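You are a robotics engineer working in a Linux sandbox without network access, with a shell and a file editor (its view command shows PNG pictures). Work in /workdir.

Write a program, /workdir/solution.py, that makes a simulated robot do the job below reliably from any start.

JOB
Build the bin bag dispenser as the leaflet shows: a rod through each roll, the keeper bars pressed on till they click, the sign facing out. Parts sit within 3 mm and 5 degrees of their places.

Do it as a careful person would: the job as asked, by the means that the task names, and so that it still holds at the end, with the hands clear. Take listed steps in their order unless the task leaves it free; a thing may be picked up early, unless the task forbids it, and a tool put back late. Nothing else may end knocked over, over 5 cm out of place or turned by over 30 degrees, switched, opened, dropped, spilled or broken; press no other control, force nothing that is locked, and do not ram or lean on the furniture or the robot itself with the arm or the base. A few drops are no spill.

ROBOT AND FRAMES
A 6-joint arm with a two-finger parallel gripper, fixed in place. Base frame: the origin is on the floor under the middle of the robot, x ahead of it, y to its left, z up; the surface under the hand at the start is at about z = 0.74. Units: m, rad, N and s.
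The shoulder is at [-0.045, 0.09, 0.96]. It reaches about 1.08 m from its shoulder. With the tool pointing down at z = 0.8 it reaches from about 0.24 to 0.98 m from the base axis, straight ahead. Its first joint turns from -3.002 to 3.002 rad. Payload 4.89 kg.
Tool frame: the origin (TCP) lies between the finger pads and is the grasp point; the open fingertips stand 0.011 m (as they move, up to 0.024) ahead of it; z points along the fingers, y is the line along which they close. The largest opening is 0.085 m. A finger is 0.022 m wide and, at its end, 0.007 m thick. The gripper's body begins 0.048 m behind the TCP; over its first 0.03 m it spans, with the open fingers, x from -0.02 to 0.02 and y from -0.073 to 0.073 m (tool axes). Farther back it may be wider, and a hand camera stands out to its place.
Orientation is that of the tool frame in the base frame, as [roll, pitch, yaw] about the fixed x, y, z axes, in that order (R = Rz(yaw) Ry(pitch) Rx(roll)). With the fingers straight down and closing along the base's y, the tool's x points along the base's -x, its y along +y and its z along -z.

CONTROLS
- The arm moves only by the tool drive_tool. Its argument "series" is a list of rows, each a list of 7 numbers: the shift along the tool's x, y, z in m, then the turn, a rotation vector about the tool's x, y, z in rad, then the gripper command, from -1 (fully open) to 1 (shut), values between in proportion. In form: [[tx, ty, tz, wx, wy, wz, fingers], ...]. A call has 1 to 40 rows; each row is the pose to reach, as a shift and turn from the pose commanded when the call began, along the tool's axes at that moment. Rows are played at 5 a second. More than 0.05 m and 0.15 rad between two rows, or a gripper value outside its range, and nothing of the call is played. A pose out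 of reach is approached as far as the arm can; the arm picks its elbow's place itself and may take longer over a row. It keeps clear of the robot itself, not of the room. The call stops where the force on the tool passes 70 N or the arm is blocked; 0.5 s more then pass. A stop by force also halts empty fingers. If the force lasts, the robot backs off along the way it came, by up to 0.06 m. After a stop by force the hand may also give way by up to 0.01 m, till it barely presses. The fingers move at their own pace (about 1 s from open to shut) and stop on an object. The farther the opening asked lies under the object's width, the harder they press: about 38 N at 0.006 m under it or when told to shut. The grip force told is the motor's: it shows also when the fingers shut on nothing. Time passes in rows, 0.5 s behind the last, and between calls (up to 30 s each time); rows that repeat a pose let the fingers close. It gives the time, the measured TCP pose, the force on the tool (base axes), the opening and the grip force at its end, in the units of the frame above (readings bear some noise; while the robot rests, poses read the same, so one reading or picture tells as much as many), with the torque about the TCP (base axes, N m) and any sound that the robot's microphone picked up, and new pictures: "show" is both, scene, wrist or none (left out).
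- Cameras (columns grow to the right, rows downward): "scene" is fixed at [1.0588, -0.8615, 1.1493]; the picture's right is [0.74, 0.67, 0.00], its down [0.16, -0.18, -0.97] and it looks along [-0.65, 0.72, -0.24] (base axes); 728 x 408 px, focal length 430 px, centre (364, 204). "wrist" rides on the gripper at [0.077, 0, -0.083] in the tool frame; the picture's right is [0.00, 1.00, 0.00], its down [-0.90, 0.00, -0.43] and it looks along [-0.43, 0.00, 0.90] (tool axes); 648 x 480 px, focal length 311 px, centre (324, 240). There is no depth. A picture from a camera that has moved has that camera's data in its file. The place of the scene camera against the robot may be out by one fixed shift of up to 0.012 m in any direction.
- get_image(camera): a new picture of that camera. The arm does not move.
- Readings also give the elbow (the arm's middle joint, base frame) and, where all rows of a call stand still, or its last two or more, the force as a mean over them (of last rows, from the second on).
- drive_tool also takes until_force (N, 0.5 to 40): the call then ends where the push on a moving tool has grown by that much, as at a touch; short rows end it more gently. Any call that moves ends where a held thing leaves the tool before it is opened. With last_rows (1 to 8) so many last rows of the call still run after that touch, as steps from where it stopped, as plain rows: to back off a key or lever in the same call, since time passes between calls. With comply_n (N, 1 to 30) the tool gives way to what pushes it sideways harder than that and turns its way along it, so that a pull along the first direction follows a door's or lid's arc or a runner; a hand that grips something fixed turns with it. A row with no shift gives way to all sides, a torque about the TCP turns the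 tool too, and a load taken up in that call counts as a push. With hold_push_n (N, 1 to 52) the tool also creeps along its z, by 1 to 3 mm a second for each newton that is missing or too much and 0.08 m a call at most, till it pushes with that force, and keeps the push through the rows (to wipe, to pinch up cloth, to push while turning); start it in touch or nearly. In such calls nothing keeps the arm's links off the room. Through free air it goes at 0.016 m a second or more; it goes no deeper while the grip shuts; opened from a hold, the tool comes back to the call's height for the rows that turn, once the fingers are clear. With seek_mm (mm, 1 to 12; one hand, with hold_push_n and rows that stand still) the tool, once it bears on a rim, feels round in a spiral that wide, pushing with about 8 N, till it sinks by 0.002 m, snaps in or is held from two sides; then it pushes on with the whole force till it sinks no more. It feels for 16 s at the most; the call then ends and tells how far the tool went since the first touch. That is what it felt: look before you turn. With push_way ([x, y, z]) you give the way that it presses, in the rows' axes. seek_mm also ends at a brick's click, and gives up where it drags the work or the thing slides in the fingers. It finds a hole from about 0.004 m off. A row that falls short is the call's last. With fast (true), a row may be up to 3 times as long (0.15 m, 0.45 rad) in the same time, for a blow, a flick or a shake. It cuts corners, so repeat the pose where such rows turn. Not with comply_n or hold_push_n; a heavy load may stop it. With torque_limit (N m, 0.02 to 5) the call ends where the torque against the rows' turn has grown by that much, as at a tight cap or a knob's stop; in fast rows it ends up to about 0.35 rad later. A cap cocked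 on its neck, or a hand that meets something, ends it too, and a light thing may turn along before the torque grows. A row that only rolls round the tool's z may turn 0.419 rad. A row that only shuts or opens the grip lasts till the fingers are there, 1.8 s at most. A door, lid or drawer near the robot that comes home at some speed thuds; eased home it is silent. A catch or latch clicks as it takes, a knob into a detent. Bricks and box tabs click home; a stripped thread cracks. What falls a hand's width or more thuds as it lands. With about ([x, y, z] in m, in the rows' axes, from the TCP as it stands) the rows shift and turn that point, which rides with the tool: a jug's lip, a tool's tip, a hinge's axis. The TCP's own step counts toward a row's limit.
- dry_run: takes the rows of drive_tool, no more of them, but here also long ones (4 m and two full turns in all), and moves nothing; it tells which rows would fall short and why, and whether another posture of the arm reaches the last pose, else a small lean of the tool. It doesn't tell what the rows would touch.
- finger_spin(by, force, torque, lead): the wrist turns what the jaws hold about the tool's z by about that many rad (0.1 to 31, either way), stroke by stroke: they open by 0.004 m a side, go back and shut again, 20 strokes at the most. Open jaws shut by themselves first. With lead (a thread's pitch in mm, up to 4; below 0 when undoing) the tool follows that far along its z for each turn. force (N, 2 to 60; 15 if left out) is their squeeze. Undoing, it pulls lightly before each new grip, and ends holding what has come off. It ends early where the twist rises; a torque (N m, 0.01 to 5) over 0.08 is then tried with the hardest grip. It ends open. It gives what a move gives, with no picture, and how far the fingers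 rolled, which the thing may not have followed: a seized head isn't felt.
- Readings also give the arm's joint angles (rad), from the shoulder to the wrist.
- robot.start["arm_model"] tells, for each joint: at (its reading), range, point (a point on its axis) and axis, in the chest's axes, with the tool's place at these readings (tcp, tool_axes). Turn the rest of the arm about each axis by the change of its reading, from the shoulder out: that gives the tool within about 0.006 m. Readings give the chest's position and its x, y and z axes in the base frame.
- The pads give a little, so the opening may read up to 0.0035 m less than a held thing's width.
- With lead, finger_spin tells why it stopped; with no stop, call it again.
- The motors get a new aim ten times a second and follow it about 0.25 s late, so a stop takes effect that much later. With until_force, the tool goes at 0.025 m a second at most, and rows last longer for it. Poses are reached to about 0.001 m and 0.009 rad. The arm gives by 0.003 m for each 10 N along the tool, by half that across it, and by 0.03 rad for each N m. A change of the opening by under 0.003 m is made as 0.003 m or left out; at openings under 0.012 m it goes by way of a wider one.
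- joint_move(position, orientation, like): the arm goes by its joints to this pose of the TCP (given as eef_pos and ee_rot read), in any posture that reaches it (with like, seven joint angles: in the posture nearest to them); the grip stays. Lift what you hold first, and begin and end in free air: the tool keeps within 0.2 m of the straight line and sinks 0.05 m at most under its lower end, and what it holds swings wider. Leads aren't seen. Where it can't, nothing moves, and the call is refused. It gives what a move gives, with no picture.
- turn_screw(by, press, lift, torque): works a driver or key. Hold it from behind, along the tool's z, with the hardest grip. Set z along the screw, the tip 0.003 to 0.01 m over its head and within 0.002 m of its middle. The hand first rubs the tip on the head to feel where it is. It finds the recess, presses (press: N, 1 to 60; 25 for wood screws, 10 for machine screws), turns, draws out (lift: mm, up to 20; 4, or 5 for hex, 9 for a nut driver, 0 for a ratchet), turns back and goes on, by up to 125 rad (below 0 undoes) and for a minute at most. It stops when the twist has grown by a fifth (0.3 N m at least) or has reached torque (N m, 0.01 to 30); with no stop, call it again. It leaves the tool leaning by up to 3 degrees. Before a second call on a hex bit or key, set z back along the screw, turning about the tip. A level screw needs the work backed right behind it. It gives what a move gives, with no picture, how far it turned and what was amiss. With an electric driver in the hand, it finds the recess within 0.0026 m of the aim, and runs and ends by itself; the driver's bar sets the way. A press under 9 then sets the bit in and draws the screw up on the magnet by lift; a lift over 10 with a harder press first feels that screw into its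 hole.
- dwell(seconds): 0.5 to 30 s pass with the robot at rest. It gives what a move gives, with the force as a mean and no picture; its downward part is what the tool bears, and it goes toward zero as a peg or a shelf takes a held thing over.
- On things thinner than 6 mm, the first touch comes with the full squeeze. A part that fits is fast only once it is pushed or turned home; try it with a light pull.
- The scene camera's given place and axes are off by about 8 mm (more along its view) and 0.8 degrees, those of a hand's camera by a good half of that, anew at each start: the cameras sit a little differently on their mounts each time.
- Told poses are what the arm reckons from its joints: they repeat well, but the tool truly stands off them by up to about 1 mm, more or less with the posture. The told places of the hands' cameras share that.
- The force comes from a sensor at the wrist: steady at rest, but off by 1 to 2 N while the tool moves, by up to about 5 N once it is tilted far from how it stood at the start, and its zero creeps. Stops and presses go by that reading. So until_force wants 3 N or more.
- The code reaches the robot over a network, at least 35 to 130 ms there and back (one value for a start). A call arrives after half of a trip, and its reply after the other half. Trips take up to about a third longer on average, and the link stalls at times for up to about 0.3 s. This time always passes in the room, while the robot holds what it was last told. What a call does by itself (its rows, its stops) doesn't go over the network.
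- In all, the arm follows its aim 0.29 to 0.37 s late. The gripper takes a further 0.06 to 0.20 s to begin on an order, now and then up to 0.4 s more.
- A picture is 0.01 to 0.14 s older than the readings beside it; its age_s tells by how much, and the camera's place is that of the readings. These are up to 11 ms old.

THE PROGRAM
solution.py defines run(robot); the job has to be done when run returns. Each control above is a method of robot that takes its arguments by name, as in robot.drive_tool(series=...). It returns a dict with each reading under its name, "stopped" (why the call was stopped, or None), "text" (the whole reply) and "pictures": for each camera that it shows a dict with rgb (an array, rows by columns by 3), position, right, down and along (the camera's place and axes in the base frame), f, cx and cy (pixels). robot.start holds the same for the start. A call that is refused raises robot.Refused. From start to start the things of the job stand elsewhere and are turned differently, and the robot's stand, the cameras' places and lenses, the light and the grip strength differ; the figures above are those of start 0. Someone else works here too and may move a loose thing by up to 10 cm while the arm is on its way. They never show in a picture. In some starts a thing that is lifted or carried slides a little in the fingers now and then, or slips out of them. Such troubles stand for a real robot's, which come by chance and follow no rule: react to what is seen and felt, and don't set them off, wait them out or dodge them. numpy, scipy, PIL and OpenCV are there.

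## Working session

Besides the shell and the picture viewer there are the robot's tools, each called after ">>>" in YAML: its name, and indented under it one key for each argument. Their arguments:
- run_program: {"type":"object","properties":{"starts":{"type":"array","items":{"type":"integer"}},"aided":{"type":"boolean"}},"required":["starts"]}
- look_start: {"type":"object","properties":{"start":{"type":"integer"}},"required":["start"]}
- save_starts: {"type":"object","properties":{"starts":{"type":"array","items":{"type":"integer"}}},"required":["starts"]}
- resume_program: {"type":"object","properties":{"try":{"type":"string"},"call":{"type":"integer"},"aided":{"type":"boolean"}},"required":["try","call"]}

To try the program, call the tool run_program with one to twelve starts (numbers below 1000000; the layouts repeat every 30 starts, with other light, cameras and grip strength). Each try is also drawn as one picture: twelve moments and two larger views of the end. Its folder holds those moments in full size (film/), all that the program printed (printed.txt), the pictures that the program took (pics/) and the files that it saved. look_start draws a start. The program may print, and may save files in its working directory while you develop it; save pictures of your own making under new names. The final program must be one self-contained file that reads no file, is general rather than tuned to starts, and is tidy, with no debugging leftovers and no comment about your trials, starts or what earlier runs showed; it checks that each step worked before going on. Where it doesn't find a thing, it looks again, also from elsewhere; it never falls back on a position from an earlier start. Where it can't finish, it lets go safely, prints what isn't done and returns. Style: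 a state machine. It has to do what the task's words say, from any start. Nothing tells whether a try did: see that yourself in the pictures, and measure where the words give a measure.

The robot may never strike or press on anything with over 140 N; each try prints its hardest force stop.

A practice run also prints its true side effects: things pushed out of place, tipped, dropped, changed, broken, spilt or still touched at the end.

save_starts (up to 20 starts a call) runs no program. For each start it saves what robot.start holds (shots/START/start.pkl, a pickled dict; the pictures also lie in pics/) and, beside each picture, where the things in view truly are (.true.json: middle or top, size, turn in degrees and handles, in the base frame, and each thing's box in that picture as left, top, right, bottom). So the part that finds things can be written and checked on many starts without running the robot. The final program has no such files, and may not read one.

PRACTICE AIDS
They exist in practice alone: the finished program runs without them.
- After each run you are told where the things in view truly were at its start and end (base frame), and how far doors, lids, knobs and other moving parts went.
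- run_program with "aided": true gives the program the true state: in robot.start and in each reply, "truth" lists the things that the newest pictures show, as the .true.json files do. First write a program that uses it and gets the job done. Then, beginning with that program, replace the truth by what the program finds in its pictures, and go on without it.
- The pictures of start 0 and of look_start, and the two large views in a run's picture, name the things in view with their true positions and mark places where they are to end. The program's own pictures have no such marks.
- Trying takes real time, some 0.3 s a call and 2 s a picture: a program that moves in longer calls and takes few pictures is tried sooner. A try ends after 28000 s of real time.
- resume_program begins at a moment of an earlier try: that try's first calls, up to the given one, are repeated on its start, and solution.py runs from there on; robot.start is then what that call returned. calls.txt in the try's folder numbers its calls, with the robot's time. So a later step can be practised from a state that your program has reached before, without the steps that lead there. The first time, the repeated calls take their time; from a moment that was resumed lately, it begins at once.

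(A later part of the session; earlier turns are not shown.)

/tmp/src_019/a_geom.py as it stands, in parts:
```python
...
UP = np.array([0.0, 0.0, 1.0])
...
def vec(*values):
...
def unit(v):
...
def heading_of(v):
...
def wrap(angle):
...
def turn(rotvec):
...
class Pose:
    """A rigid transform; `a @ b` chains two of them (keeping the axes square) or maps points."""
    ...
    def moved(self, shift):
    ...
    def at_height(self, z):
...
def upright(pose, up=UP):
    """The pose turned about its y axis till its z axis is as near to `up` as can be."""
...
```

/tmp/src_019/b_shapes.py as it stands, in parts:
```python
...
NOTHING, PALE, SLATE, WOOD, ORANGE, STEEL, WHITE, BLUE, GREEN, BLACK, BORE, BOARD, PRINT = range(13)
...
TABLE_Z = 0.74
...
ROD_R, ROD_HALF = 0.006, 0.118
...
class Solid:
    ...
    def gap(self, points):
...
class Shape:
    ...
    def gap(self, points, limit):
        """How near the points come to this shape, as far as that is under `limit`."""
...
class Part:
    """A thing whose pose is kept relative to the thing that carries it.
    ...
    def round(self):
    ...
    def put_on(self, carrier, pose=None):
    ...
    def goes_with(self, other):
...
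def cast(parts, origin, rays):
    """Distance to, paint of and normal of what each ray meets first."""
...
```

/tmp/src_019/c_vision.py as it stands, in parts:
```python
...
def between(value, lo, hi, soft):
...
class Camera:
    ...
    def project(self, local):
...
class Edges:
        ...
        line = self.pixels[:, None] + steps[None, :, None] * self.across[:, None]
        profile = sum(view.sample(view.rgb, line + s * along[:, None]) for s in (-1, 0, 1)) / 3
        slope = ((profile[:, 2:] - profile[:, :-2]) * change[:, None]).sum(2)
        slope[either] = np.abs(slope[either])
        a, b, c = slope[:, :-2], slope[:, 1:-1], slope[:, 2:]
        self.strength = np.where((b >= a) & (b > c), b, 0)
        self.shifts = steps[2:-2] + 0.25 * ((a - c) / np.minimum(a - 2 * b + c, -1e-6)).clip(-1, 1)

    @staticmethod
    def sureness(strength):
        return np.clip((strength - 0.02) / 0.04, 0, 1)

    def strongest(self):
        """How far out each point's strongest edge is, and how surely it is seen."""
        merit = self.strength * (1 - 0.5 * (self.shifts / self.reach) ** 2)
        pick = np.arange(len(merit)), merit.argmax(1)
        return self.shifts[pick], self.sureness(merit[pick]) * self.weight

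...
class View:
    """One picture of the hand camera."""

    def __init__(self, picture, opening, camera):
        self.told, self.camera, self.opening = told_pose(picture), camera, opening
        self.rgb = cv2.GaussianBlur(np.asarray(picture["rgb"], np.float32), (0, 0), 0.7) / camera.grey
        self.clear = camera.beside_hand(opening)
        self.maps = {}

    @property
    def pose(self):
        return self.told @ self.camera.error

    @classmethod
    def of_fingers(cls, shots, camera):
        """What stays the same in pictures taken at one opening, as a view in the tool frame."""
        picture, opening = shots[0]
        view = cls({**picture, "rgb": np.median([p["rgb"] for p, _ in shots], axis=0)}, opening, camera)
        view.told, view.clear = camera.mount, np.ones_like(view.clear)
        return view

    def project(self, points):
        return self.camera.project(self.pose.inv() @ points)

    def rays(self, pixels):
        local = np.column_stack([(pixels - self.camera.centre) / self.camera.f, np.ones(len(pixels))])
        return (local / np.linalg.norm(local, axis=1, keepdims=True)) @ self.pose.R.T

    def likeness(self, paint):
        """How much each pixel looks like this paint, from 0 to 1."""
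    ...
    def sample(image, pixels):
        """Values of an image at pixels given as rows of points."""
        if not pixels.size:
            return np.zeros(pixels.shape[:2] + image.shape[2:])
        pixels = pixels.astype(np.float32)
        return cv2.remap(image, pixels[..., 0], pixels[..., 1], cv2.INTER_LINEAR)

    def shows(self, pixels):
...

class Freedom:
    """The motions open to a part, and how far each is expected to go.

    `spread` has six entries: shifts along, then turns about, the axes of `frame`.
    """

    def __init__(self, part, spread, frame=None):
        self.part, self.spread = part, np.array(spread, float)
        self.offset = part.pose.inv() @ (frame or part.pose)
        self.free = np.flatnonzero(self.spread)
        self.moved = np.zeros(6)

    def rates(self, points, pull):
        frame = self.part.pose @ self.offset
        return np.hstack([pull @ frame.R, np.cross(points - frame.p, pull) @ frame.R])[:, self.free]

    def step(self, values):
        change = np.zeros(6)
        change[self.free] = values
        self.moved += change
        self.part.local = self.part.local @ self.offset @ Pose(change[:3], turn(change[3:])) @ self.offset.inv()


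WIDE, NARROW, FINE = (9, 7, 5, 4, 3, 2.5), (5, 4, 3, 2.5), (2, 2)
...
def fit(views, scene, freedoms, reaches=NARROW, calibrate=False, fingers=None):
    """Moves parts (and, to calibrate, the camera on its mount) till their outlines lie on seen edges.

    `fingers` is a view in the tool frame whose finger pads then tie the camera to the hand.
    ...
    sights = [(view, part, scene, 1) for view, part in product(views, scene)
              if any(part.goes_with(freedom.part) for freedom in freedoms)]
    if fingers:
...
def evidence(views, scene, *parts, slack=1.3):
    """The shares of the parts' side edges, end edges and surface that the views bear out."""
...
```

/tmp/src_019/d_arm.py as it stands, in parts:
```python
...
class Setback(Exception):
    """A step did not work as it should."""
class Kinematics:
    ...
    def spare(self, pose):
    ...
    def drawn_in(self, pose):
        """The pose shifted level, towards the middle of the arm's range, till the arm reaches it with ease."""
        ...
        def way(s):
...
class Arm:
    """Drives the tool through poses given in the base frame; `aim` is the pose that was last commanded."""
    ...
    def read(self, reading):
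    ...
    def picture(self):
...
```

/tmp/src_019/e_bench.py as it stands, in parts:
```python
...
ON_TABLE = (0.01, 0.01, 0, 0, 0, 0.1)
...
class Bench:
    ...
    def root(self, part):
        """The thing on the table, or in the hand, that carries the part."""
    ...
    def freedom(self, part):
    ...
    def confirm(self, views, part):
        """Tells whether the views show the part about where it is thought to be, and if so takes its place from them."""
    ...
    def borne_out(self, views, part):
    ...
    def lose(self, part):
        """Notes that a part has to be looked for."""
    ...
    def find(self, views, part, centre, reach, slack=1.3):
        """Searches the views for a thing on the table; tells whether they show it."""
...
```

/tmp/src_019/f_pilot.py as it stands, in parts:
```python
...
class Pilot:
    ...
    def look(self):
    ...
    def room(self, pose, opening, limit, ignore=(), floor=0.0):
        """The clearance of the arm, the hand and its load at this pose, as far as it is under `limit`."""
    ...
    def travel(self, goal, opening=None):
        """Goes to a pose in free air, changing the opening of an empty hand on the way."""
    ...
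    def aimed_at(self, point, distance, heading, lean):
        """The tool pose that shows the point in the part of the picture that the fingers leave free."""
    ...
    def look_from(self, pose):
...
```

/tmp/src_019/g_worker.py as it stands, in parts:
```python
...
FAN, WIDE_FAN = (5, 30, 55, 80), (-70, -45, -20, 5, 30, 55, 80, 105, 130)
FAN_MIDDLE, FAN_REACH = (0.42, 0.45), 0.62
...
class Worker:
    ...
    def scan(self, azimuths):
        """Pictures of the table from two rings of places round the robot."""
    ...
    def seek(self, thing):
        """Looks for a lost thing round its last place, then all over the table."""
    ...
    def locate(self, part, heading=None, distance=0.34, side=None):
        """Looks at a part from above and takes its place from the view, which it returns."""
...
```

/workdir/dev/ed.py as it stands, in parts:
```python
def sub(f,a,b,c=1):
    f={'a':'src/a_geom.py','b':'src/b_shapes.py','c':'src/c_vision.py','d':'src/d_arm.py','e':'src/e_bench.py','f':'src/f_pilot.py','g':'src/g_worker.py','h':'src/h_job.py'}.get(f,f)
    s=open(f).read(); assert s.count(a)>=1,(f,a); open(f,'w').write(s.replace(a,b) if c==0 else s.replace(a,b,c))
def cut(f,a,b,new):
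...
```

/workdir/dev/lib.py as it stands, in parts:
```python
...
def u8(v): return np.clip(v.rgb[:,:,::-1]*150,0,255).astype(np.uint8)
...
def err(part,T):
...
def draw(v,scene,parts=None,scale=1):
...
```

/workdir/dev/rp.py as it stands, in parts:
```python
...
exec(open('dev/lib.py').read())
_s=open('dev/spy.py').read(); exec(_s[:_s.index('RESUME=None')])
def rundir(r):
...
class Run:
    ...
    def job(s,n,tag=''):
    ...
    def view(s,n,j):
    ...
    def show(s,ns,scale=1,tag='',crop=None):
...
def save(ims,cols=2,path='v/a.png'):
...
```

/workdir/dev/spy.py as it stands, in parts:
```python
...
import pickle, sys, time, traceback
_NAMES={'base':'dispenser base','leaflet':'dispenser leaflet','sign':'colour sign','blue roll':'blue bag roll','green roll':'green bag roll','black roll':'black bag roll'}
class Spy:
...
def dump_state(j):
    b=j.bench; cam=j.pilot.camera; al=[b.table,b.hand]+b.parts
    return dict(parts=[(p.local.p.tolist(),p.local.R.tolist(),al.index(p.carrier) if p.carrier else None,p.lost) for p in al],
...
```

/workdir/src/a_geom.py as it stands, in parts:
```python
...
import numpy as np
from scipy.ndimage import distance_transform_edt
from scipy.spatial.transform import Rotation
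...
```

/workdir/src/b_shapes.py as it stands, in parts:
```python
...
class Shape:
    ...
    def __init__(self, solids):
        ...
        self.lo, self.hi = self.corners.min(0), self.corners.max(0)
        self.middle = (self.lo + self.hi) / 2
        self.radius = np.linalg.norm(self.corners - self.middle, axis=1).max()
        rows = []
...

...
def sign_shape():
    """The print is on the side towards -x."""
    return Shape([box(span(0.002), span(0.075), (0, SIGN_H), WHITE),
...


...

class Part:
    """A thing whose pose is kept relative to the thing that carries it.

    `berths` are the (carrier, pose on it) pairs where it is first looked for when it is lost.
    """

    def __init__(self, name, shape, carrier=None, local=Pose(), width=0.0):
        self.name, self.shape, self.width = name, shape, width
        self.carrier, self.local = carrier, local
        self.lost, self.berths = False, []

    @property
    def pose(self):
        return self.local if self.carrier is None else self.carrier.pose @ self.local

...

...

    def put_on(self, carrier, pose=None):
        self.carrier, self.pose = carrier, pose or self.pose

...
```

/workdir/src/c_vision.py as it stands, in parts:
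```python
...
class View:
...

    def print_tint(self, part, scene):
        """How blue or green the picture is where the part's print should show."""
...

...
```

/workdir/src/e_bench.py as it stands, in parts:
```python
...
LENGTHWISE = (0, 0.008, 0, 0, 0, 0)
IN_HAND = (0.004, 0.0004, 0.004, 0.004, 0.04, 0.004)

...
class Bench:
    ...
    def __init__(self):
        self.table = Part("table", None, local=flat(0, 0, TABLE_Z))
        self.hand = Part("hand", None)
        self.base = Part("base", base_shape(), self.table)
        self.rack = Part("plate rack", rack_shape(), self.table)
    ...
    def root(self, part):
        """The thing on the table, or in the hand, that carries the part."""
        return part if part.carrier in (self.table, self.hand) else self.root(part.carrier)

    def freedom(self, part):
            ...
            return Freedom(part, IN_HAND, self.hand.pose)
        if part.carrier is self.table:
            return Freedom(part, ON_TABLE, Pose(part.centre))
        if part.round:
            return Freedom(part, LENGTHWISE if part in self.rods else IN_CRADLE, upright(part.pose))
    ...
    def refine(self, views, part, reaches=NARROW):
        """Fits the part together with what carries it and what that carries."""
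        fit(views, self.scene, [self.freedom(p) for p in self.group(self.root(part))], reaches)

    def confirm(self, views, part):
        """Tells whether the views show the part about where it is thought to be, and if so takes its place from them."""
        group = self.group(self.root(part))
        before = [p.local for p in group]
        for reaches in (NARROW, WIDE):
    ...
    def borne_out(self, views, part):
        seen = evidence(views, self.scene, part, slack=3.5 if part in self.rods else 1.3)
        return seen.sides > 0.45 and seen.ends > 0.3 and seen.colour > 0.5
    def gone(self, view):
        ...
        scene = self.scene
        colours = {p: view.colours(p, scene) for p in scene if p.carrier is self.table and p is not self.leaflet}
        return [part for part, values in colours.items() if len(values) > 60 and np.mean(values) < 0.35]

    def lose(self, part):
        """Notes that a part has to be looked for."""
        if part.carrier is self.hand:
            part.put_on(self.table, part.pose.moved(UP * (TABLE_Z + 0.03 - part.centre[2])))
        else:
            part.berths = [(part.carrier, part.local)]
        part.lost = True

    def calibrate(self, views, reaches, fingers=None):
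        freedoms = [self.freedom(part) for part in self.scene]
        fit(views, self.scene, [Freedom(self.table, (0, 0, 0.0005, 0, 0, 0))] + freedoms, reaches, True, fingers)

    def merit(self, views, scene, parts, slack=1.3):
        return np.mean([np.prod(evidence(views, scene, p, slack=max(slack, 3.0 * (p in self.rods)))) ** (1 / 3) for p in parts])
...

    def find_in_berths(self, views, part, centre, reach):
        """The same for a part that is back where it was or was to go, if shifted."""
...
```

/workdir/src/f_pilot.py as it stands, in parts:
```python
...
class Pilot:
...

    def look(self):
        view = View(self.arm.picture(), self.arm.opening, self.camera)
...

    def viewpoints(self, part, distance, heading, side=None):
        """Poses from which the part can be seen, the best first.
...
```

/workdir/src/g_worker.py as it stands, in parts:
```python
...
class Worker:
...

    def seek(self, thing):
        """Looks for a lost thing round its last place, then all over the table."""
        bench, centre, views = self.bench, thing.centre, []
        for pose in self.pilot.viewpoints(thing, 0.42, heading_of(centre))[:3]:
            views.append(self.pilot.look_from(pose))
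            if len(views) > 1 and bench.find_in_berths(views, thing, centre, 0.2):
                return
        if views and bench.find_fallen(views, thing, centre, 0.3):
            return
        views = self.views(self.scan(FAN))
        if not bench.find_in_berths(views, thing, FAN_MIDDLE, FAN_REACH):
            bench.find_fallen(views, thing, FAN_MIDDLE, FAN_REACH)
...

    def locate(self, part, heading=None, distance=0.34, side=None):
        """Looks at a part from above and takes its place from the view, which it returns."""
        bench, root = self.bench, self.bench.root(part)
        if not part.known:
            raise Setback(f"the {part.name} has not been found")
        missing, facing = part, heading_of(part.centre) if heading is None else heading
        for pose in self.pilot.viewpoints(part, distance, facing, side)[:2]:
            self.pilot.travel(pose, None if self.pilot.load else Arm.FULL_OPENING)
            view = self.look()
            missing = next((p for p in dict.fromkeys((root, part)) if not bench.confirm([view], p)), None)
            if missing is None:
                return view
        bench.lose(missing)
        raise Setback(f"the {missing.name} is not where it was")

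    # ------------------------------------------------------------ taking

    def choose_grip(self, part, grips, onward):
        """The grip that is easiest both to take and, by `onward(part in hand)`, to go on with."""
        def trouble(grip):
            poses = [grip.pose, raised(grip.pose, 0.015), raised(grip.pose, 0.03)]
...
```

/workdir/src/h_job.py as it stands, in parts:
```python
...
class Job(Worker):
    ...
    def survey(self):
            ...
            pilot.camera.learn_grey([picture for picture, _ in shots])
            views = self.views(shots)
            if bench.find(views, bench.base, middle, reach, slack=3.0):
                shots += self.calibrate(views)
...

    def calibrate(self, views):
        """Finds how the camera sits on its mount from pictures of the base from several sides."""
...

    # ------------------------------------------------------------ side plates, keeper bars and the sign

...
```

```bash
cd /workdir && python - <<'E'
exec(open('dev/ed.py').read())
cut('h','            views = self.views(shots)\n            if bench.find(views, bench.base','                views = self.views(shots)\n                for thing','''            if bench.find(self.views(shots), bench.base, middle, reach, slack=3.0):
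                self.calibrate(shots)
''')
cut('h','    def calibrate(self, views):','    # ------------------------------------------------------------ side plates','''    def calibrate(self, shots):
        """Adds pictures of the base from several sides, and finds from them how the camera sits on its mount."""
        bench, pilot, found = self.bench, self.pilot, self.bench.base.pose
        centre = bench.base.centre
        for swing, distance, lean in ((1.5, 0.40, 0.0), (0.0, 0.38, 0.25), (-1.5, 0.40, -0.25), (-2.5, 0.42, -0.1)):
            pose = pilot.aimed_at(centre, distance, heading_of(centre) + swing, lean)
            pose = pose.at_height(max(pose.p[2], TABLE_Z + 0.3))
            pilot.travel(pilot.kinematics.drawn_in(pose))
            shots.append((self.arm.picture(), self.arm.opening))
        views = self.views(shots)
        for fingers in (View.of_fingers(shots, pilot.camera), None):
            bench.calibrate(views, (20, 14, 11) + WIDE, fingers)
            if all(bench.borne_out([view], bench.base) for view in views[-4:]):
                pilot.camera.mask_margin = 3
                return
            pilot.camera.error, bench.base.pose = Pose(), found
        raise Setback("the pictures of the base do not agree")

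''')
E
cat > dev/glint.py <<'E'
exec(open('dev/rp.py').read())
rows=[]
for k in ('17_2','17_5','18_2','18_4','18_5','18_7','19_3','19_6','19_7'):
    r=Run(k); seen=set()
    for n,tag,_ in r.models:
        if tag not in('seen rod','load') or n in seen or not r.rec[n][2].get('pictures'): continue
        seen.add(n); j=r.job(n,tag); v=r.view(n,j); T=r.rec[n][2]['truth']
        for rod in j.bench.rods:
            if rod.carrier not in j.bench.rolls: continue
            e=err(rod,T)
            if e is None or np.linalg.norm(e)>6: continue
            held=rod.goes_with(j.bench.hand)
            if tag=='load' and not held: continue
            ax=rod.pose.R[:,1]; e0=e@ax; c=rod.centre-ax*e0/1000
            out=[]
            for s in (-1,1):
                t=np.arange(0.105,0.128,0.00025); P=c+s*t[:,None]*ax
                to=unit(v.pose.p-P[50]); nn=unit(to-ax*(to@ax)); lat=np.cross(nn,ax)
                a=np.radians(np.arange(-50,51,10)); Q=P[:,None]+0.006*(np.cos(a)[:,None]*nn+np.sin(a)[:,None]*lat)
                px,_=v.project(Q)
                if not v.shows(px[50]).all() or cast([p for p in j.bench.scene if p is not rod],v.pose.p,-to[None])[0][0]<np.linalg.norm(v.pose.p-P[50])-0.008: out.append((np.nan,)*4); continue
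                g=v.sample(v.rgb.mean(2),px).max(1); d=g[:-12]-g[12:]; i=d.argmax()
                out.append(((0.118-t[i+6])*1000,d[i],g[i],s*to@ax))
            rows.append((k,n,held,rod.carrier.carrier.name,e0,out))
pickle.dump(rows,open('/tmp/gl.pkl','wb'))
for name in ('plate rack','base','hand'):
    R=[x for x in rows if x[3]==name]; O=np.array([x[5] for x in R]); E=np.array([x[4] for x in R])
    print(name,len(R),'old err sd %.2f max %.1f'%(E.std(),abs(E).max()))
    d=(O[:,0,0]-O[:,1,0])/2; ok=np.isfinite(d); print(' both',ok.sum(),'sd %.2f max %.1f'%(d[ok].std(),abs(d[ok]).max()) if ok.any() else '')
    F=O.reshape(-1,4); F=F[np.isfinite(F[:,0])]
    for lo,hi in ((-1,-.6),(-.6,-.4),(-.4,-.2),(-.2,0),(0,.2),(.2,.4),(.4,1)):
        m=(F[:,3]>lo)&(F[:,3]<=hi)
        if m.any(): print('  cos',lo,hi,m.sum(),'inset',np.percentile(F[m,0],[0,20,50,80,100]).round(1),'drop',np.percentile(F[m,1],[0,20,50]).round(2),'g',np.percentile(F[m,2],[0,20,50]).round(2))
E
python dev/glint.py
```

```text
plate rack 44 old err sd 1.26 max 5.0
 both 20 sd 1.10 max 3.3
  cos -0.4 -0.2 64 inset [-1.  -0.   1.2  1.7  7. ] drop [0.06 0.19 0.77] g [0.83 1.04 1.68]
base 106 old err sd 1.10 max 2.9
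 both 75 sd 2.03 max 5.7
  cos -1 -0.6 13 inset [-8.5 -8.5  2.7  3.3  3.7] drop [0.01 0.03 0.09] g [0.91 0.95 0.98]
  cos -0.6 -0.4 3 inset [1.2 1.3 1.5 1.8 2. ] drop [0.38 0.41 0.45] g [1.27 1.33 1.42]
  cos -0.4 -0.2 121 inset [-8.5  1.2  1.7  2.2  3.5] drop [0.34 0.54 0.72] g [0.65 1.36 1.57]
  cos 0 0.2 25 inset [-1.5 -1.5 -0.8 -0.3  0.2] drop [0.69 0.8  0.94] g [1.47 1.53 1.58]
  cos 0.2 0.4 18 inset [-1.5 -1.2 -0.5 -0.1 -0. ] drop [0.85 0.91 0.95] g [1.46 1.53 1.59]
hand 57 old err sd 0.93 max 2.4
 both 0 
```

```bash
cd /workdir && python - <<'E'
exec(open('dev/ed.py').read())
sub('c','''    def print_tint(self, part, scene):''','''    def hidden(self, points, scene):
        """Which of the points are out of the picture or behind something."""
        sight = points - self.pose.p
        lengths = np.linalg.norm(sight, axis=1)
        return ~self.shows(self.project(points)[0]) | (cast(scene, self.pose.p, sight / lengths[:, None])[0] < lengths - 0.004)

    def glint_shift(self, rod, scene, reach):
        """How far a rod is shifted along itself, by where the glint on it ends; None if no such ends are seen."""
        step, axis = 0.00025, rod.pose.R[:, 1]
        half, margin = round((ROD_HALF - 0.001) / step), 40
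        count = round(reach / step) + half + margin
        facing = upright(rod.pose, self.pose.p - rod.centre).R
        line = rod.centre + ROD_R * facing[:, 2] + np.arange(-count, count + 1)[:, None] * step * axis
        across = np.arange(-8, 9)[:, None] * 0.001 * facing[:, 0]
        light = self.sample(self.rgb.mean(2), self.project(line[:, None] + across)[0])
        ridge = (light[:, 5:-5].max(1) - np.maximum(light[:, 0], light[:, -1])).clip(0)
        hidden = self.hidden(line, [part for part in scene if part is not rod])
        fall = -gaussian_filter1d(np.where(hidden, 0, ridge), 7, order=1) * 18
        fall[binary_dilation(hidden, iterations=12)] = np.nan
        ends = np.array([-fall[margin:-margin - 2 * half], fall[margin + 2 * half:-margin]])
        merit = np.sqrt(np.nan_to_num(ends).clip(0)).sum(0) * ~(ends < 0.08).any(0)
        return merit.argmax() * step - reach if merit.max() > 0.35 else None

    def print_tint(self, part, scene):''')
sub('a','from scipy.ndimage import distance_transform_edt','from scipy.ndimage import binary_dilation, distance_transform_edt, gaussian_filter1d')
E
cat > dev/glint.py <<'E'
exec(open('dev/rp.py').read())
rows=[]
for k in sys.argv[1:]:
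    r=Run(k); seen=set()
    for n,tag,_ in r.models:
        if tag not in('seen rod','rod') or n in seen or not r.rec[n][2].get('pictures'): continue
        seen.add(n); j=r.job(n,tag); v=r.view(n,j); T=r.rec[n][2]['truth']
        for rod in j.bench.rods:
            if rod.carrier not in j.bench.rolls: continue
            e=err(rod,T)
            if e is None or np.linalg.norm(e)>8: continue
            ax=rod.pose.R[:,1]; d=v.glint_shift(rod,j.bench.scene,0.13)
            rows.append((k,n,rod.carrier.carrier.name,round(rod.local.p[1]*1000),abs(ax@v.pose.R[:,0]),e@ax,np.nan if d is None else e@ax+d*1000))
for name in ('plate rack','base'):
  for far in (0,1):
    for lo,hi in ((0,.7),(.7,1.1)):
        R=[x for x in rows if x[2]==name and lo<=x[4]<hi and (abs(x[3])>20)==far]
        if R: print(name,'far' if far else 'centred','across' if lo else 'along',' '.join('%.1f'%x[6] for x in R))
print([x[:2] for x in rows if not abs(x[6])<2])
E
python dev/glint.py 17_2 17_5 18_2 18_4 18_5 18_7 19_3 19_6 19_7
```

```text
plate rack centred along -1.3 0.1 0.8 0.4 0.6 1.5 1.1 -1.0 -0.3 -0.1 1.0 0.8 1.1 0.1 -21.5 nan -23.6 0.6 0.7 1.1
plate rack far along -1.7 -1.5 -1.3 0.4 0.5 0.7 1.9 0.7 1.7 -1.7 -1.1 -0.7 -0.1 0.2 0.5 0.1 -0.6 0.3 0.7 0.9 1.0
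plate rack far across -1.4 -1.3 0.3
base centred along 0.3 -2.2 -2.2 -0.3 -0.2 1.7 1.1 -0.5 1.2 0.3 0.5 -0.4 0.7 -0.1 -0.9 -0.7 -1.2 1.2 -0.8 -0.8 0.1 0.5 0.4 0.8 -0.1 -0.2 -0.3 0.2 0.6 -0.0 0.2 0.7 0.1 0.3 -0.4 0.0 -0.2 0.2 -0.3 -1.8 0.1 0.1 0.1 -0.6 0.3 0.0 0.4 0.3 -0.2 -0.1 0.1 0.0 -0.2
base centred across 1.1 -2.2 -2.2 -2.3 -2.6 -2.2 2.4 -2.5 2.7 -3.2 28.8 -1.5 -2.2 1.2 -1.4 -1.9 -2.2 -1.7 2.0 -2.2 -30.0 -4.7 31.3 0.2 0.6 1.9 33.0 1.4 30.8 1.4 31.0 0.0 0.0 0.2 0.2 0.1 0.7 -0.0 0.6 -0.3 -1.5 -1.8 -1.4 -1.4 -1.1 -1.6 0.4 0.7 1.5 nan -1.7 1.9 -1.4 1.6
[('17_5', 199), ('17_5', 201), ('17_5', 203), ('17_5', 205), ('18_2', 197), ('18_2', 209), ('18_2', 275), ('18_2', 275), ('18_2', 287), ('18_2', 287), ('18_4', 197), ('18_4', 209), ('18_4', 275), ('18_5', 203), ('18_5', 281), ('18_5', 281), ('19_3', 206), ('19_3', 218), ('19_3', 329), ('19_3', 341), ('19_3', 353), ('19_6', 173), ('19_6', 253), ('19_6', 331), ('19_7', 275)]
```

```bash
cd /workdir && python - <<'E'
exec(open('dev/rp.py').read())
r=Run('19_3'); last=None
for n,(name,kw,l) in enumerate(r.rec):
    for t in l.get('truth') or []:
        if t['name']=='dispenser base' and (last is None or np.linalg.norm(np.subtract(t['centre'],last))>0.0012): print(n,t['centre'],t.get('turn')); last=t['centre']
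print([t for t in Run('19_0').rec[40][2]['truth'] if t['name']=='side plate'])
ims=[]
for k,tag in (('19_3','== SIGN'),('19_6','== SIGN'),('19_7','== SIGN')):
    r=Run(k); n0=[m[0] for m in r.models if m[1]==tag][0]
    for n in [m[0] for m in r.models if m[1]=='seen sign' and m[0]>n0][:2]:
        j=r.job(n,'seen sign'); v=r.view(n,j); s=j.bench.sign
        for face in (-1,1):
            if (v.pose.p-s.centre)@s.pose.R[:,0]*face>0.05:
                g=np.stack(np.meshgrid(np.linspace(0.08,-0.08,400)*-face,np.linspace(0.04,-0.004,110)),-1)
                P=s.pose@np.dstack([np.full(g.shape[:2],0.002*face),g]); im=v.sample(u8(v),v.project(P)[0]); cv2.putText(im,f'{k} {n} {face}',(5,12),0,0.4,(0,0,255)); ims.append(im)
r=Run('19_0'); j=r.job(40)
for n in (38,40,42): ims.append(cv2.resize(u8(r.view(n,j))[40:300,124:524],(400,260)))
a=np.hstack(ims[-3:]); b=ims[:-3]; b=b+[b[0]*0]*(-len(b)%3)
cv2.imwrite('v/a.png',np.vstack([np.hstack(b[i:i+3]) for i in range(0,len(b),3)]+[a]))
E
```

```text
0 [0.456, 0.56, 0.752] None
269 [0.455, 0.559, 0.752] None
404 [0.454, 0.558, 0.752] None
478 [0.452, 0.557, 0.752] None
[{'name': 'side plate', 'centre': [0.345, 0.467, 0.762], 'size': [0.006, 0.21, 0.066], 'yaw': -51.0, 'tilt': 71, 'foot_top_z': [0.748, 0.775]}, {'name': 'side plate', 'centre': [0.534, 0.256, 0.779], 'size': [0.006, 0.21, 0.066], 'yaw': -49.0, 'tilt': 0, 'foot_top_z': [0.746, 0.812]}]
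```

View /workdir/v/a.png

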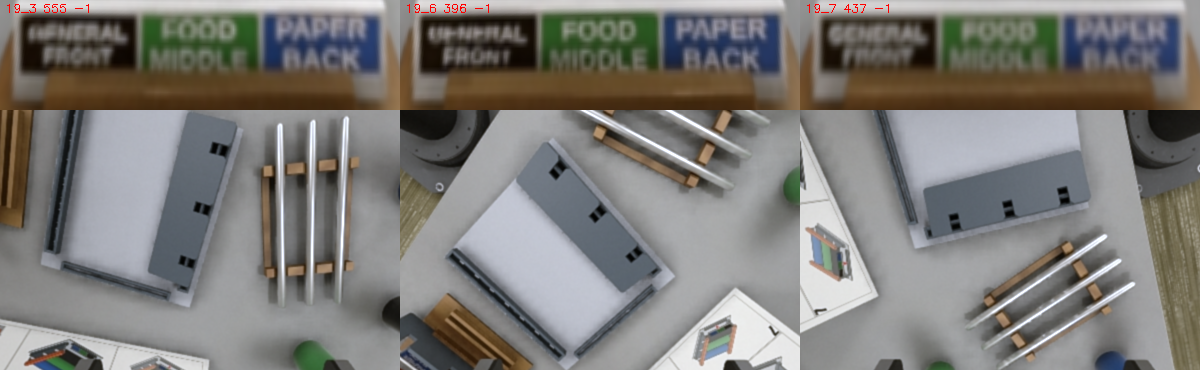

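```bash
cd /workdir && python - <<'E'
exec(open('dev/ed.py').read())
# ---- shapes
sub('b','''        self.middle = (self.lo + self.hi) / 2
''','''        self.middle, self.half = (self.lo + self.hi) / 2, (self.hi - self.lo) / 2
''')
cut('b','class Part:','    @property\n    def pose','''class Part:
    """A thing whose pose is kept relative to the thing that carries it.

    `width` is what the fingers span when they take it the usual way. `berths` are the (carrier, pose on it) pairs
    where it is first looked for when it is lost.
    """

    def __init__(self, name, shape, carrier=None, local=Pose(), width=0.0):
        self.name, self.shape, self.width = name, shape, width
        self.carrier, self.local = carrier, local
        self.round = shape is not None and len(shape.solids[0].corners) > 20
        self.lost, self.tumbled, self.berths = False, False, []

''')
cut('b','    @property\n    def round','    def put_on','''    @property
    def threaded(self):
        return self.round and self.carrier.round

    def flipped(self, *rotvec):
        """The pose after a turn about its own middle and axes."""
        return self.pose @ Pose(self.shape.middle, turn(rotvec)) @ Pose(-self.shape.middle)

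    def width_along(self, way):
        """How thick it is along this one of its own directions."""
        return self.width if self.round else 2 * self.shape.half[np.abs(way).argmax()]

''')
sub('b','''    """The print is on the side towards -x."""''','''    """The print is on the side towards -x, with its blue field towards -y."""''')
# ---- vision
sub('c','''            self.maps = {
                PALE: grey * between(light, 0.6, 9, 0.15),
''','''            self.maps = {
''')
cut('c','    @staticmethod\n    def sample','    @staticmethod\n    def sample'[:0] or '        """Values of an image','''    def standing_out(self, part):
        """How much each pixel looks like this part and unlike the table."""
        def lighter(size):
            light = cv2.GaussianBlur(self.rgb.mean(2), (0, 0), 0.7)
            return light / (cv2.morphologyEx(light, cv2.MORPH_OPEN, np.ones((size, size), np.uint8)) + 0.05)

        paint = part.shape.paints[0]
        if paint == STEEL:
            return self.likeness(STEEL) * between(cv2.dilate(lighter(9), np.ones((3, 3), np.uint8)), 1.25, 99, 0.3)
        if paint == WHITE:
            white = self.likeness(WHITE) * between(lighter(55), 1.06, 99, 0.1)
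            return np.max([white] + [self.likeness(k) for k in (BLUE, GREEN, BLACK)], axis=0)
        return self.likeness(paint)

    @staticmethod
    def sample(image, pixels):
''')
cut('c','    def print_tint','class Freedom','''    def face_colours(self, part, scene, x, y, z):
        """The colours at those points of a grid in the part's frame that this view shows."""
        points = part.pose @ np.stack(np.meshgrid(x, y, z), -1).reshape(-1, 3)
        return self.sample(self.rgb, self.project(points[~self.hidden(points, scene)])[0][None])[0] + 0.03

    def blue_field(self, sign, scene):
        """How blue the picture is where the blue field of the sign's print should be."""
        r, _, b = self.face_colours(sign, scene, -0.002, np.linspace(-0.068, -0.032, 12), np.linspace(0.006, 0.03, 9)).T
        return np.log(b / r).sum() / max(len(r), 20)

    def groove(self, keeper, scene):
        """How much darker the picture is along the middle of the keeper bar's underside than along its rims."""
        left, middle, right = (self.face_colours(keeper, scene, x, np.linspace(-0.09, 0.09, 40), 0)[:, 0]
                               for x in (-0.0058, 0, 0.0058))
        facing = unit(keeper.centre - self.pose.p) @ keeper.pose.R[:, 2]
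        if facing < 0.3 or min(map(len, (left, middle, right))) < 8:
            return 0.0
        return 1 - np.median(middle) / min(np.median(left), np.median(right))


''')
sub('c','''              if any(part.goes_with(freedom.part) for freedom in freedoms)]''','''              if not part.threaded and any(part.goes_with(freedom.part) for freedom in freedoms)]''')
open('src/c_vision.py','a').write('''

class Hunt:
    """Looks for a long part in any pose, by patches of its colour that the known things do not account for.

    Poses are given as arrays of the part's middles and axes.
    """

    def __init__(self, views, scene, part):
        self.views, self.part = views, part
        self.images = [self.image_of(view, scene) for view in views]
        length, rim = part.shape.half[1], 0.008
        middle, tips = np.linspace(-0.8, 0.8, 13) * length, length - vec(0.004, 0.009, 0.015)
        across = [0] if part.shape.paints[0] == STEEL else [-0.75, 0, 0.75]
        groups = [(0.6, product(middle, across, [0]))]
        for s in (-1, 1):
            groups += [(0.2, product(s * tips, across, [0])), (-0.3, product(middle, [s], [s * rim])),
                       (-0.15, product(s * (length + rim * vec(0.6, 1.2)), across, [0]))]
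        groups = [(share, list(spots)) for share, spots in groups]
        self.spots = np.vstack([spots for _, spots in groups])
        self.shares = np.concatenate([[share / len(spots)] * len(spots) for share, spots in groups])

    def image_of(self, view, scene):
        """For each pixel: how much it looks like the part, whether that tells anything, and the scene's distance."""
        rows, columns = view.camera.size
        pixels = np.mgrid[1:columns:3.0, 1:rows:3.0].T
        depth, paint, _ = cast(scene, view.pose.p, view.rays(pixels.reshape(-1, 2)))
        own = self.part.shape.paints[0]
        rivals = [own, BOARD, PRINT] + [STEEL, WHITE, BLUE, GREEN, BLACK, BORE] * (own in (STEEL, WHITE, BLACK))
        depth, taken = (cv2.resize(a.reshape(pixels.shape[:2]).astype(np.float32), (columns, rows),
                                   interpolation=cv2.INTER_NEAREST) for a in (depth.clip(0, 9), np.isin(paint, rivals)))
        alike = view.standing_out(self.part)
        telling = view.clear * (1 - alike * cv2.dilate(taken, np.ones((5, 5), np.uint8)))
        return np.dstack([alike * telling, telling, depth]).astype(np.float32)

    def merit(self, p, R, images=None, least=0.7):
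        """How well each pose fills a patch in every view; `least` is the share of the part that has to show."""
        half, total = self.part.shape.half * (1, 0, 1), 0.0
        for view, image in zip(self.views, images or self.images):
            side = np.cross(R[:, :, 1], p - view.pose.p)
            side /= np.linalg.norm(side, axis=1, keepdims=True)
            corner = half * np.sign(np.einsum("nij,ni->nj", R, side))
            across = side * half[0] if self.part.round else np.einsum("nij,nj->ni", R, corner)
            points = p[:, None] + self.spots @ np.stack([R[:, :, 1], across, side], 1)
            alike, telling, depth = view.sample(image, view.project(points)[0]).transpose(2, 0, 1)
            shown = np.linalg.norm(points - view.pose.p, axis=2) < depth + 0.006
            total += (alike * shown) @ self.shares / np.maximum((telling * shown) @ self.shares.clip(0), least)
        return total / len(self.views)

    def merit_of(self, poses, least=0.7):
        return self.merit(np.array([q @ self.part.shape.middle for q in poses]), np.array([q.R for q in poses]), least=least)

    def seeds(self, centre, reach, chance):
        """Poses through pairs of places that look like the part in all views."""
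        places = np.r_[centre[:2], TABLE_Z] + chance.uniform((-reach, -reach, 0), (reach, reach, 0.11), (600, 500, 3))
        votes = 0.0
        for view, image in zip(self.views, self.images):
            alike, telling, _ = view.sample(image, view.project(places)[0]).transpose(2, 0, 1)
            votes += alike - 0.6 * telling
        places = places.reshape(-1, 3)[np.argsort(-votes.ravel() - 0.2 * chance.random(votes.size))[:3000]]
        a, b = places[chance.integers(len(places), size=(2, 100000))]
        apart = np.linalg.norm(a - b, axis=1) / self.part.shape.half[1]
        a, b = (q[(apart > 0.7) & (apart < 2)][:6000] for q in (a, b))
        y = (a - b) / np.linalg.norm(a - b, axis=1, keepdims=True)
        x = np.cross(y, chance.normal(size=y.shape))
        x /= np.linalg.norm(x, axis=1, keepdims=True)
        return (a + b) / 2, np.stack([x, y, np.cross(x, y)], 2)

    def poses(self, centre, reach, count):
        """The likeliest poses, unlike each other, that a random climb from the seeds ends in."""
        chance, half = np.random.default_rng(0), self.part.shape.half
        p, R = self.seeds(centre, reach, chance)
        for blur, stride, keep in ((4, 0.012, 600), (2, 0.005, 300), (0.8, 0.002, 150)) if len(p) else ():
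            images = [np.dstack([cv2.GaussianBlur(image[..., :2], (0, 0), blur), image[..., 2]]) for image in self.images]
            merit = self.merit(p, R, images)
            p, R, merit = (a[np.argsort(-merit)[:keep]] for a in (p, R, merit))
            for _ in range(90):
                step = chance.normal(size=(len(p), 6)) * (chance.random((len(p), 6)) < 0.5) * stride
                new_R = R @ Rotation.from_rotvec(step[:, 3:] / (half[1], 0.02, half[1])).as_matrix()
                new_p = p + np.einsum("nij,nj->ni", R, step[:, :3])
                under = np.abs(new_R[:, 2, 1]) * half[1] + half[0] if self.part.round else np.abs(new_R[:, 2]) @ half
                new_p[:, 2] = np.maximum(new_p[:, 2], TABLE_Z + under)
                new = self.merit(new_p, new_R, images)
                p[new > merit], R[new > merit], merit = new_p[new > merit], new_R[new > merit], np.maximum(merit, new)
        found = []
        for k in np.argsort(-merit) if len(p) else ():
            if all(np.linalg.norm(p[k] - q.p) > 0.012 or abs(R[k][:, 1] @ q.R[:, 1]) < 0.98 for q in found):
                found.append(Pose(p[k], R[k]))
        return [pose @ Pose(-self.part.shape.middle) for pose in found[:count]]
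''')
# ---- bench
sub('e','''IN_HAND = (''','''ASTRAY = (0.004, 0.004, 0.004, 0.05, 0.05, 0.05)
IN_HAND = (''')
sub('e','''        self.hand = Part("hand", None)
''','''        self.astray = Part("heap", None, self.table)       # carries the parts that lie or lean anyhow
        self.hand = Part("hand", None)
''')
sub('e','''        return part if part.carrier in (self.table, self.hand) else''','''        return part if part.carrier in (self.table, self.astray, self.hand) else''')
sub('e','''        if part.carrier is self.table:
            return Freedom(part, ON_TABLE, Pose(part.centre))
''','''        if part.carrier in (self.table, self.astray):
            return Freedom(part, ON_TABLE if part.carrier is self.table else ASTRAY, Pose(part.centre))
''')
sub('e','''for p in self.group(self.root(part))], reaches)''','''for p in self.group(self.root(part)) if not p.threaded], reaches)''')
sub('e','''        group = self.group(self.root(part))
        before =''','''        if part in self.rods:
            shift = views[0].glint_shift(part, self.scene, 0.015)
            part.local = part.local @ Pose((0, shift or 0, 0))
            return shift is not None
        group = self.group(self.root(part))
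        before =''')
sub('e',"seen = evidence(views, self.scene, part, slack=3.5 if part in self.rods else 1.3)","seen = evidence(views, self.scene, part)")
sub('e','''for p in scene if p.carrier is self.table and p is not self.leaflet}''','''for p in scene if p.carrier in (self.table, self.astray) and p is not self.leaflet}''')
cut('e','    def lose(self, part):','    def calibrate','''    def lose(self, part):
        """Notes that a part has to be looked for."""
        if part.carrier is self.hand:
            part.put_on(self.astray, part.pose.moved(UP * (TABLE_Z + 0.03 - part.centre[2])))
            part.tumbled = True
        else:
            part.berths = [(part.carrier, part.local)]
        for rod in self.rods:
            if rod.carrier is part and not rod.lost:
                self.lose(rod)
        part.lost = True

''')
cut('e','    def find_in_berths',None,'''    def find_again(self, views, part, centre, reach):
        """The same for a lost part, which may be back in one of its berths or lie anyhow."""
        scene, last = self.scene, (part.carrier, part.local)
        hunt, best = Hunt(views, scene, part), (0.5, last)
        for favour, least in self.guesses(hunt, centre, reach):
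            merit = hunt.merit_of([part.pose], least)[0]
            if part not in self.rods:
                merit = 0.75 * self.merit(views, scene + [part], [part]) + 0.25 * merit
            if part.carrier is not self.astray or all(part.gap(other, 0.0) > -0.003 for other in scene):
                best = max(best, (merit + favour, (part.carrier, part.local)), key=lambda result: result[0])
            part.lost = True
        part.carrier, part.local = best[1]
        part.lost = best[1] is last
        part.tumbled |= part.carrier is self.astray
        return not part.lost

    def guesses(self, hunt, centre, reach):
        """Puts the hunted part in each of its likely places in turn.

        Yields how much that place is favoured, and the share of the part that has to show there.
        """
        part, views, scene = hunt.part, hunt.views, self.scene + [hunt.part]
        for carrier, local in (berth for berth in part.berths if berth[0].known):
            part.carrier, part.local = carrier, local
            if carrier is self.table:
                if not self.find(views, part, centre, reach):
                    continue
            elif carrier is not self.astray:
                shifts = np.linspace(-1, 1, 161) * (0.15 if part.threaded else 0.05)
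                poses = [part.pose @ Pose((0, shift, 0)) for shift in shifts]
                part.pose = poses[hunt.merit_of(poses, 0.3).argmax()]
            if part not in self.rods:
                fit(views, scene, [self.freedom(part)], WIDE)
            yield 0.06, 0.3
        for pose, half_turn in product(hunt.poses(centre, reach, 5), (0, math.pi)[:1 + (part in self.plates)]):
            part.put_on(self.astray, upright(pose) if part.round else pose)
            part.pose = part.flipped(0, half_turn, 0)
            if part not in self.rods:
                fit(views, scene, [Freedom(part, np.multiply(ASTRAY, 3), Pose(part.centre))], WIDE)
            yield 0.0, 0.7
''')
# ---- worker
cut('g','    def seek(self, thing):','    def look(self):','''    def seek(self, thing):
        """Looks for a lost thing round its last place, then all over the table."""
        find = self.bench.find_again if thing.width else self.bench.find
        centre = thing.centre
        for distance, reach in ((0.4, 0.22), (0.52, 0.4)):
            views = [self.pilot.look_from(pose) for pose in self.pilot.ring(centre, distance)]
            if len(views) > 1 and find(views, thing, centre, reach):
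                return
        find(self.views(self.scan(FAN)), thing, FAN_MIDDLE, FAN_REACH)

''')
cut('g','    def locate(self','    # ------------------------------------------------------------ taking','''    def locate(self, part, heading=None, distance=0.34, side=None):
        """Looks at a part from above and takes its place from the view, which it returns."""
        bench = self.bench
        if not part.known:
            raise Setback(f"the {part.name} has not been found")
        if part in bench.rods:
            heading = min((upright(part.pose).yaw + half_turn for half_turn in (0, math.pi)),
                          key=lambda across: abs(wrap(across - self.pilot.heading)))
        chain = dict.fromkeys([bench.root(part)] + [part.carrier] * part.threaded + [part])
        missing, facing = part, heading_of(part.centre) if heading is None else heading
        for pose in self.pilot.viewpoints(part, distance, facing, side)[:2]:
            self.pilot.travel(pose, None if self.pilot.load else Arm.FULL_OPENING)
            view = self.look()
            missing = next((p for p in chain if not bench.confirm([view], p)), None)
            if missing is None:
                return view
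        bench.lose(missing)
        raise Setback(f"the {missing.name} is not where it was")

''')
sub('f','''    def viewpoints(self, part''','''    def ring(self, point, distance):
        """Up to four poses that show a point from different sides."""
        def clear(pose):
            return self.kinematics.spare(pose) > 0.005 and self.room(pose, Arm.FULL_OPENING, 0.03) > 0.025

        poses = []
        for swing in (-1.5, 0.0, 1.5, math.pi):
            slants = ((heading_of(point) + swing, 0.35), (heading_of(point) + swing + math.pi, -0.65),
                      (heading_of(point) + swing, 0.1), (heading_of(point) + swing + math.pi, -0.4))
            choices = (self.kinematics.drawn_in(self.aimed_at(point, distance, *slant)) for slant in slants)
            poses.append(next(filter(clear, choices), None))
        return [pose for pose in poses if pose]

    def viewpoints(self, part''')
E
cat > dev/huntb.py <<'E'
exec(open('dev/rp.py').read())
def test(k,ns,pick,snapn=None,tag='',centre=None,reach=0.22,show=False,berths=True):
    r=Run(k); j=r.job(snapn or ns[-1],tag); b=j.bench; p=pick(b); vs=[r.view(n,j) for n in ns]; before=p.pose; c=p.centre if centre is None else centre
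    T=[t for n in ns for t in r.rec[n][2].get('truth') or []]
    if not p.lost: b.lose(p)
    if not berths: p.berths=[]
    t=time.time(); log=[]
    g=b.guesses
    def spyg(h,*a):
        for f in g(h,*a):
            log.append('%s %.2f/%.2f e%.0f'%(p.carrier.name[:5],h.merit_of([p.pose],f[1])[0],0 if p in b.rods else b.merit(vs,h.scene_+[p],[p]),np.linalg.norm(err(p,T)))); yield f
    Hunt.scene_=b.scene; b.guesses=spyg
    ok=b.find_again(vs,p,c+(0.03,-0.04,0),reach)
    print(k,p.name,ok,p.carrier.name,err(p,T).round(1),p.pose.R[2].round(2),'%.1fs'%(time.time()-t),'|',' | '.join(log[:6]))
    if show:
        h=Hunt(vs,[q for q in b.scene if q is not p],p)
        save([draw(v,b.scene+[p]*p.lost,[p]) for v in vs[:2]]+[(np.dstack([im[...,1]*0.3,im[...,0],im[...,0]])*255).astype(np.uint8) for im in h.images[:2]])
    return j
if __name__=='__main__' and sys.argv[0].endswith('huntb.py'):
    test('19_0',(38,40,42),lambda b:b.plates[0],show=True)
    for k in ('19_3','19_7','18_2'):
        for pick in (lambda b:b.plates[0],lambda b:b.keepers[0],lambda b:b.rods[0],lambda b:b.sign):
            test(k,(18,20,22,24),pick,24,'== PLATE',berths=False)
E
python - <<'E'
exec(open('/workdir/dev/ed.py').read())
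sub('dev/spy.py',"al=[b.table,b.hand]+b.parts","al=[b.table,b.hand]+b.parts+[b.astray]",0)
E
python dev/huntb.py
```

```text
19_0 side plate False table [-9.  22.7  8. ] [ 0.01 -0.    1.  ] 6.3s | plate 0.05/0.05 e44 | base -0.36/0.00 e53 | heap 0.90/0.40 e88 | heap 0.66/0.36 e98 | heap 0.77/0.61 e87 | heap 0.74/0.54 e75
19_3 side plate True heap [0.2 0.5 0.3] [-0.    0.01  1.  ] 6.1s | heap 0.63/0.68 e1 | heap 0.63/0.65 e1
19_3 keeper bar True heap [-0.1 -0.6  0.1] [ 0.19 -0.01 -0.98] 7.2s | heap 0.63/0.98 e1 | heap 0.63/0.98 e1 | heap 0.63/0.97 e1 | heap 0.63/0.96 e2 | heap 0.63/0.98 e1
19_3 rod False rod rest [0.1 0.3 0.9] [0. 0. 1.] 3.2s | heap 0.68/0.00 e111 | heap 0.66/0.00 e102 | heap 0.65/0.00 e110 | heap 0.62/0.00 e109 | heap 0.62/0.00 e115
19_3 sign False plate rack [-0.4  0.4  0.9] [0. 0. 1.] 6.4s | heap -0.20/0.00 e173 | heap 0.19/0.00 e51 | heap -0.03/0.23 e157 | heap 0.19/0.40 e173 | heap 0.36/0.00 e59
19_7 side plate True heap [ 0.8  0.5 -0.3] [0. 0. 1.] 6.9s | heap 0.61/0.63 e1 | heap 0.61/0.66 e1 | heap 0.61/0.66 e1 | heap 0.61/0.63 e1
19_7 keeper bar True heap [-9.   4.8 11.6] [-0.92 -0.12  0.37] 6.6s | heap 0.45/0.95 e5 | heap 0.44/0.95 e15 | heap 0.44/0.95 e20 | heap 0.40/0.87 e78 | heap 0.44/0.93 e40
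19_7 rod False rod rest [ 1.6 -0.7  0.8] [0. 0. 1.] 3.4s | heap 0.65/0.00 e93 | heap 0.65/0.00 e103 | heap 0.62/0.00 e122 | heap 0.61/0.00 e106 | heap 0.61/0.00 e119
19_7 sign False plate rack [0.2 0.7 0.8] [-0. -0.  1.] 7.4s | heap 0.39/0.27 e81 | heap 0.33/0.13 e49 | heap 0.48/0.00 e58 | heap -0.11/0.21 e165 | heap 0.22/0.08 e67
18_2 side plate True heap [ 0.8 -1.2 -0.4] [ 0. -0.  1.] 6.1s | heap 0.61/0.64 e2 | heap 0.61/0.69 e2
18_2 keeper bar True heap [ 0.  -1.8 -0.7] [-0.2   0.01 -0.98] 7.5s | heap 0.54/0.95 e2 | heap 0.54/0.95 e2 | heap 0.54/0.94 e8 | heap 0.54/0.94 e2
18_2 rod True heap [-27.    1.7  28.1] [-0.   -0.35  0.94] 3.7s | heap 0.62/0.00 e85 | heap 0.58/0.00 e92 | heap 0.58/0.00 e83 | heap 0.52/0.00 e8 | heap 0.52/0.00 e39
18_2 sign False plate rack [-0.5 -1.1  0.3] [ 0. -0.  1.] 6.8s | heap 0.18/0.00 e93 | heap 0.30/0.00 e91 | heap 0.23/0.00 e88 | heap 0.33/0.09 e69 | heap 0.26/0.07 e60
```

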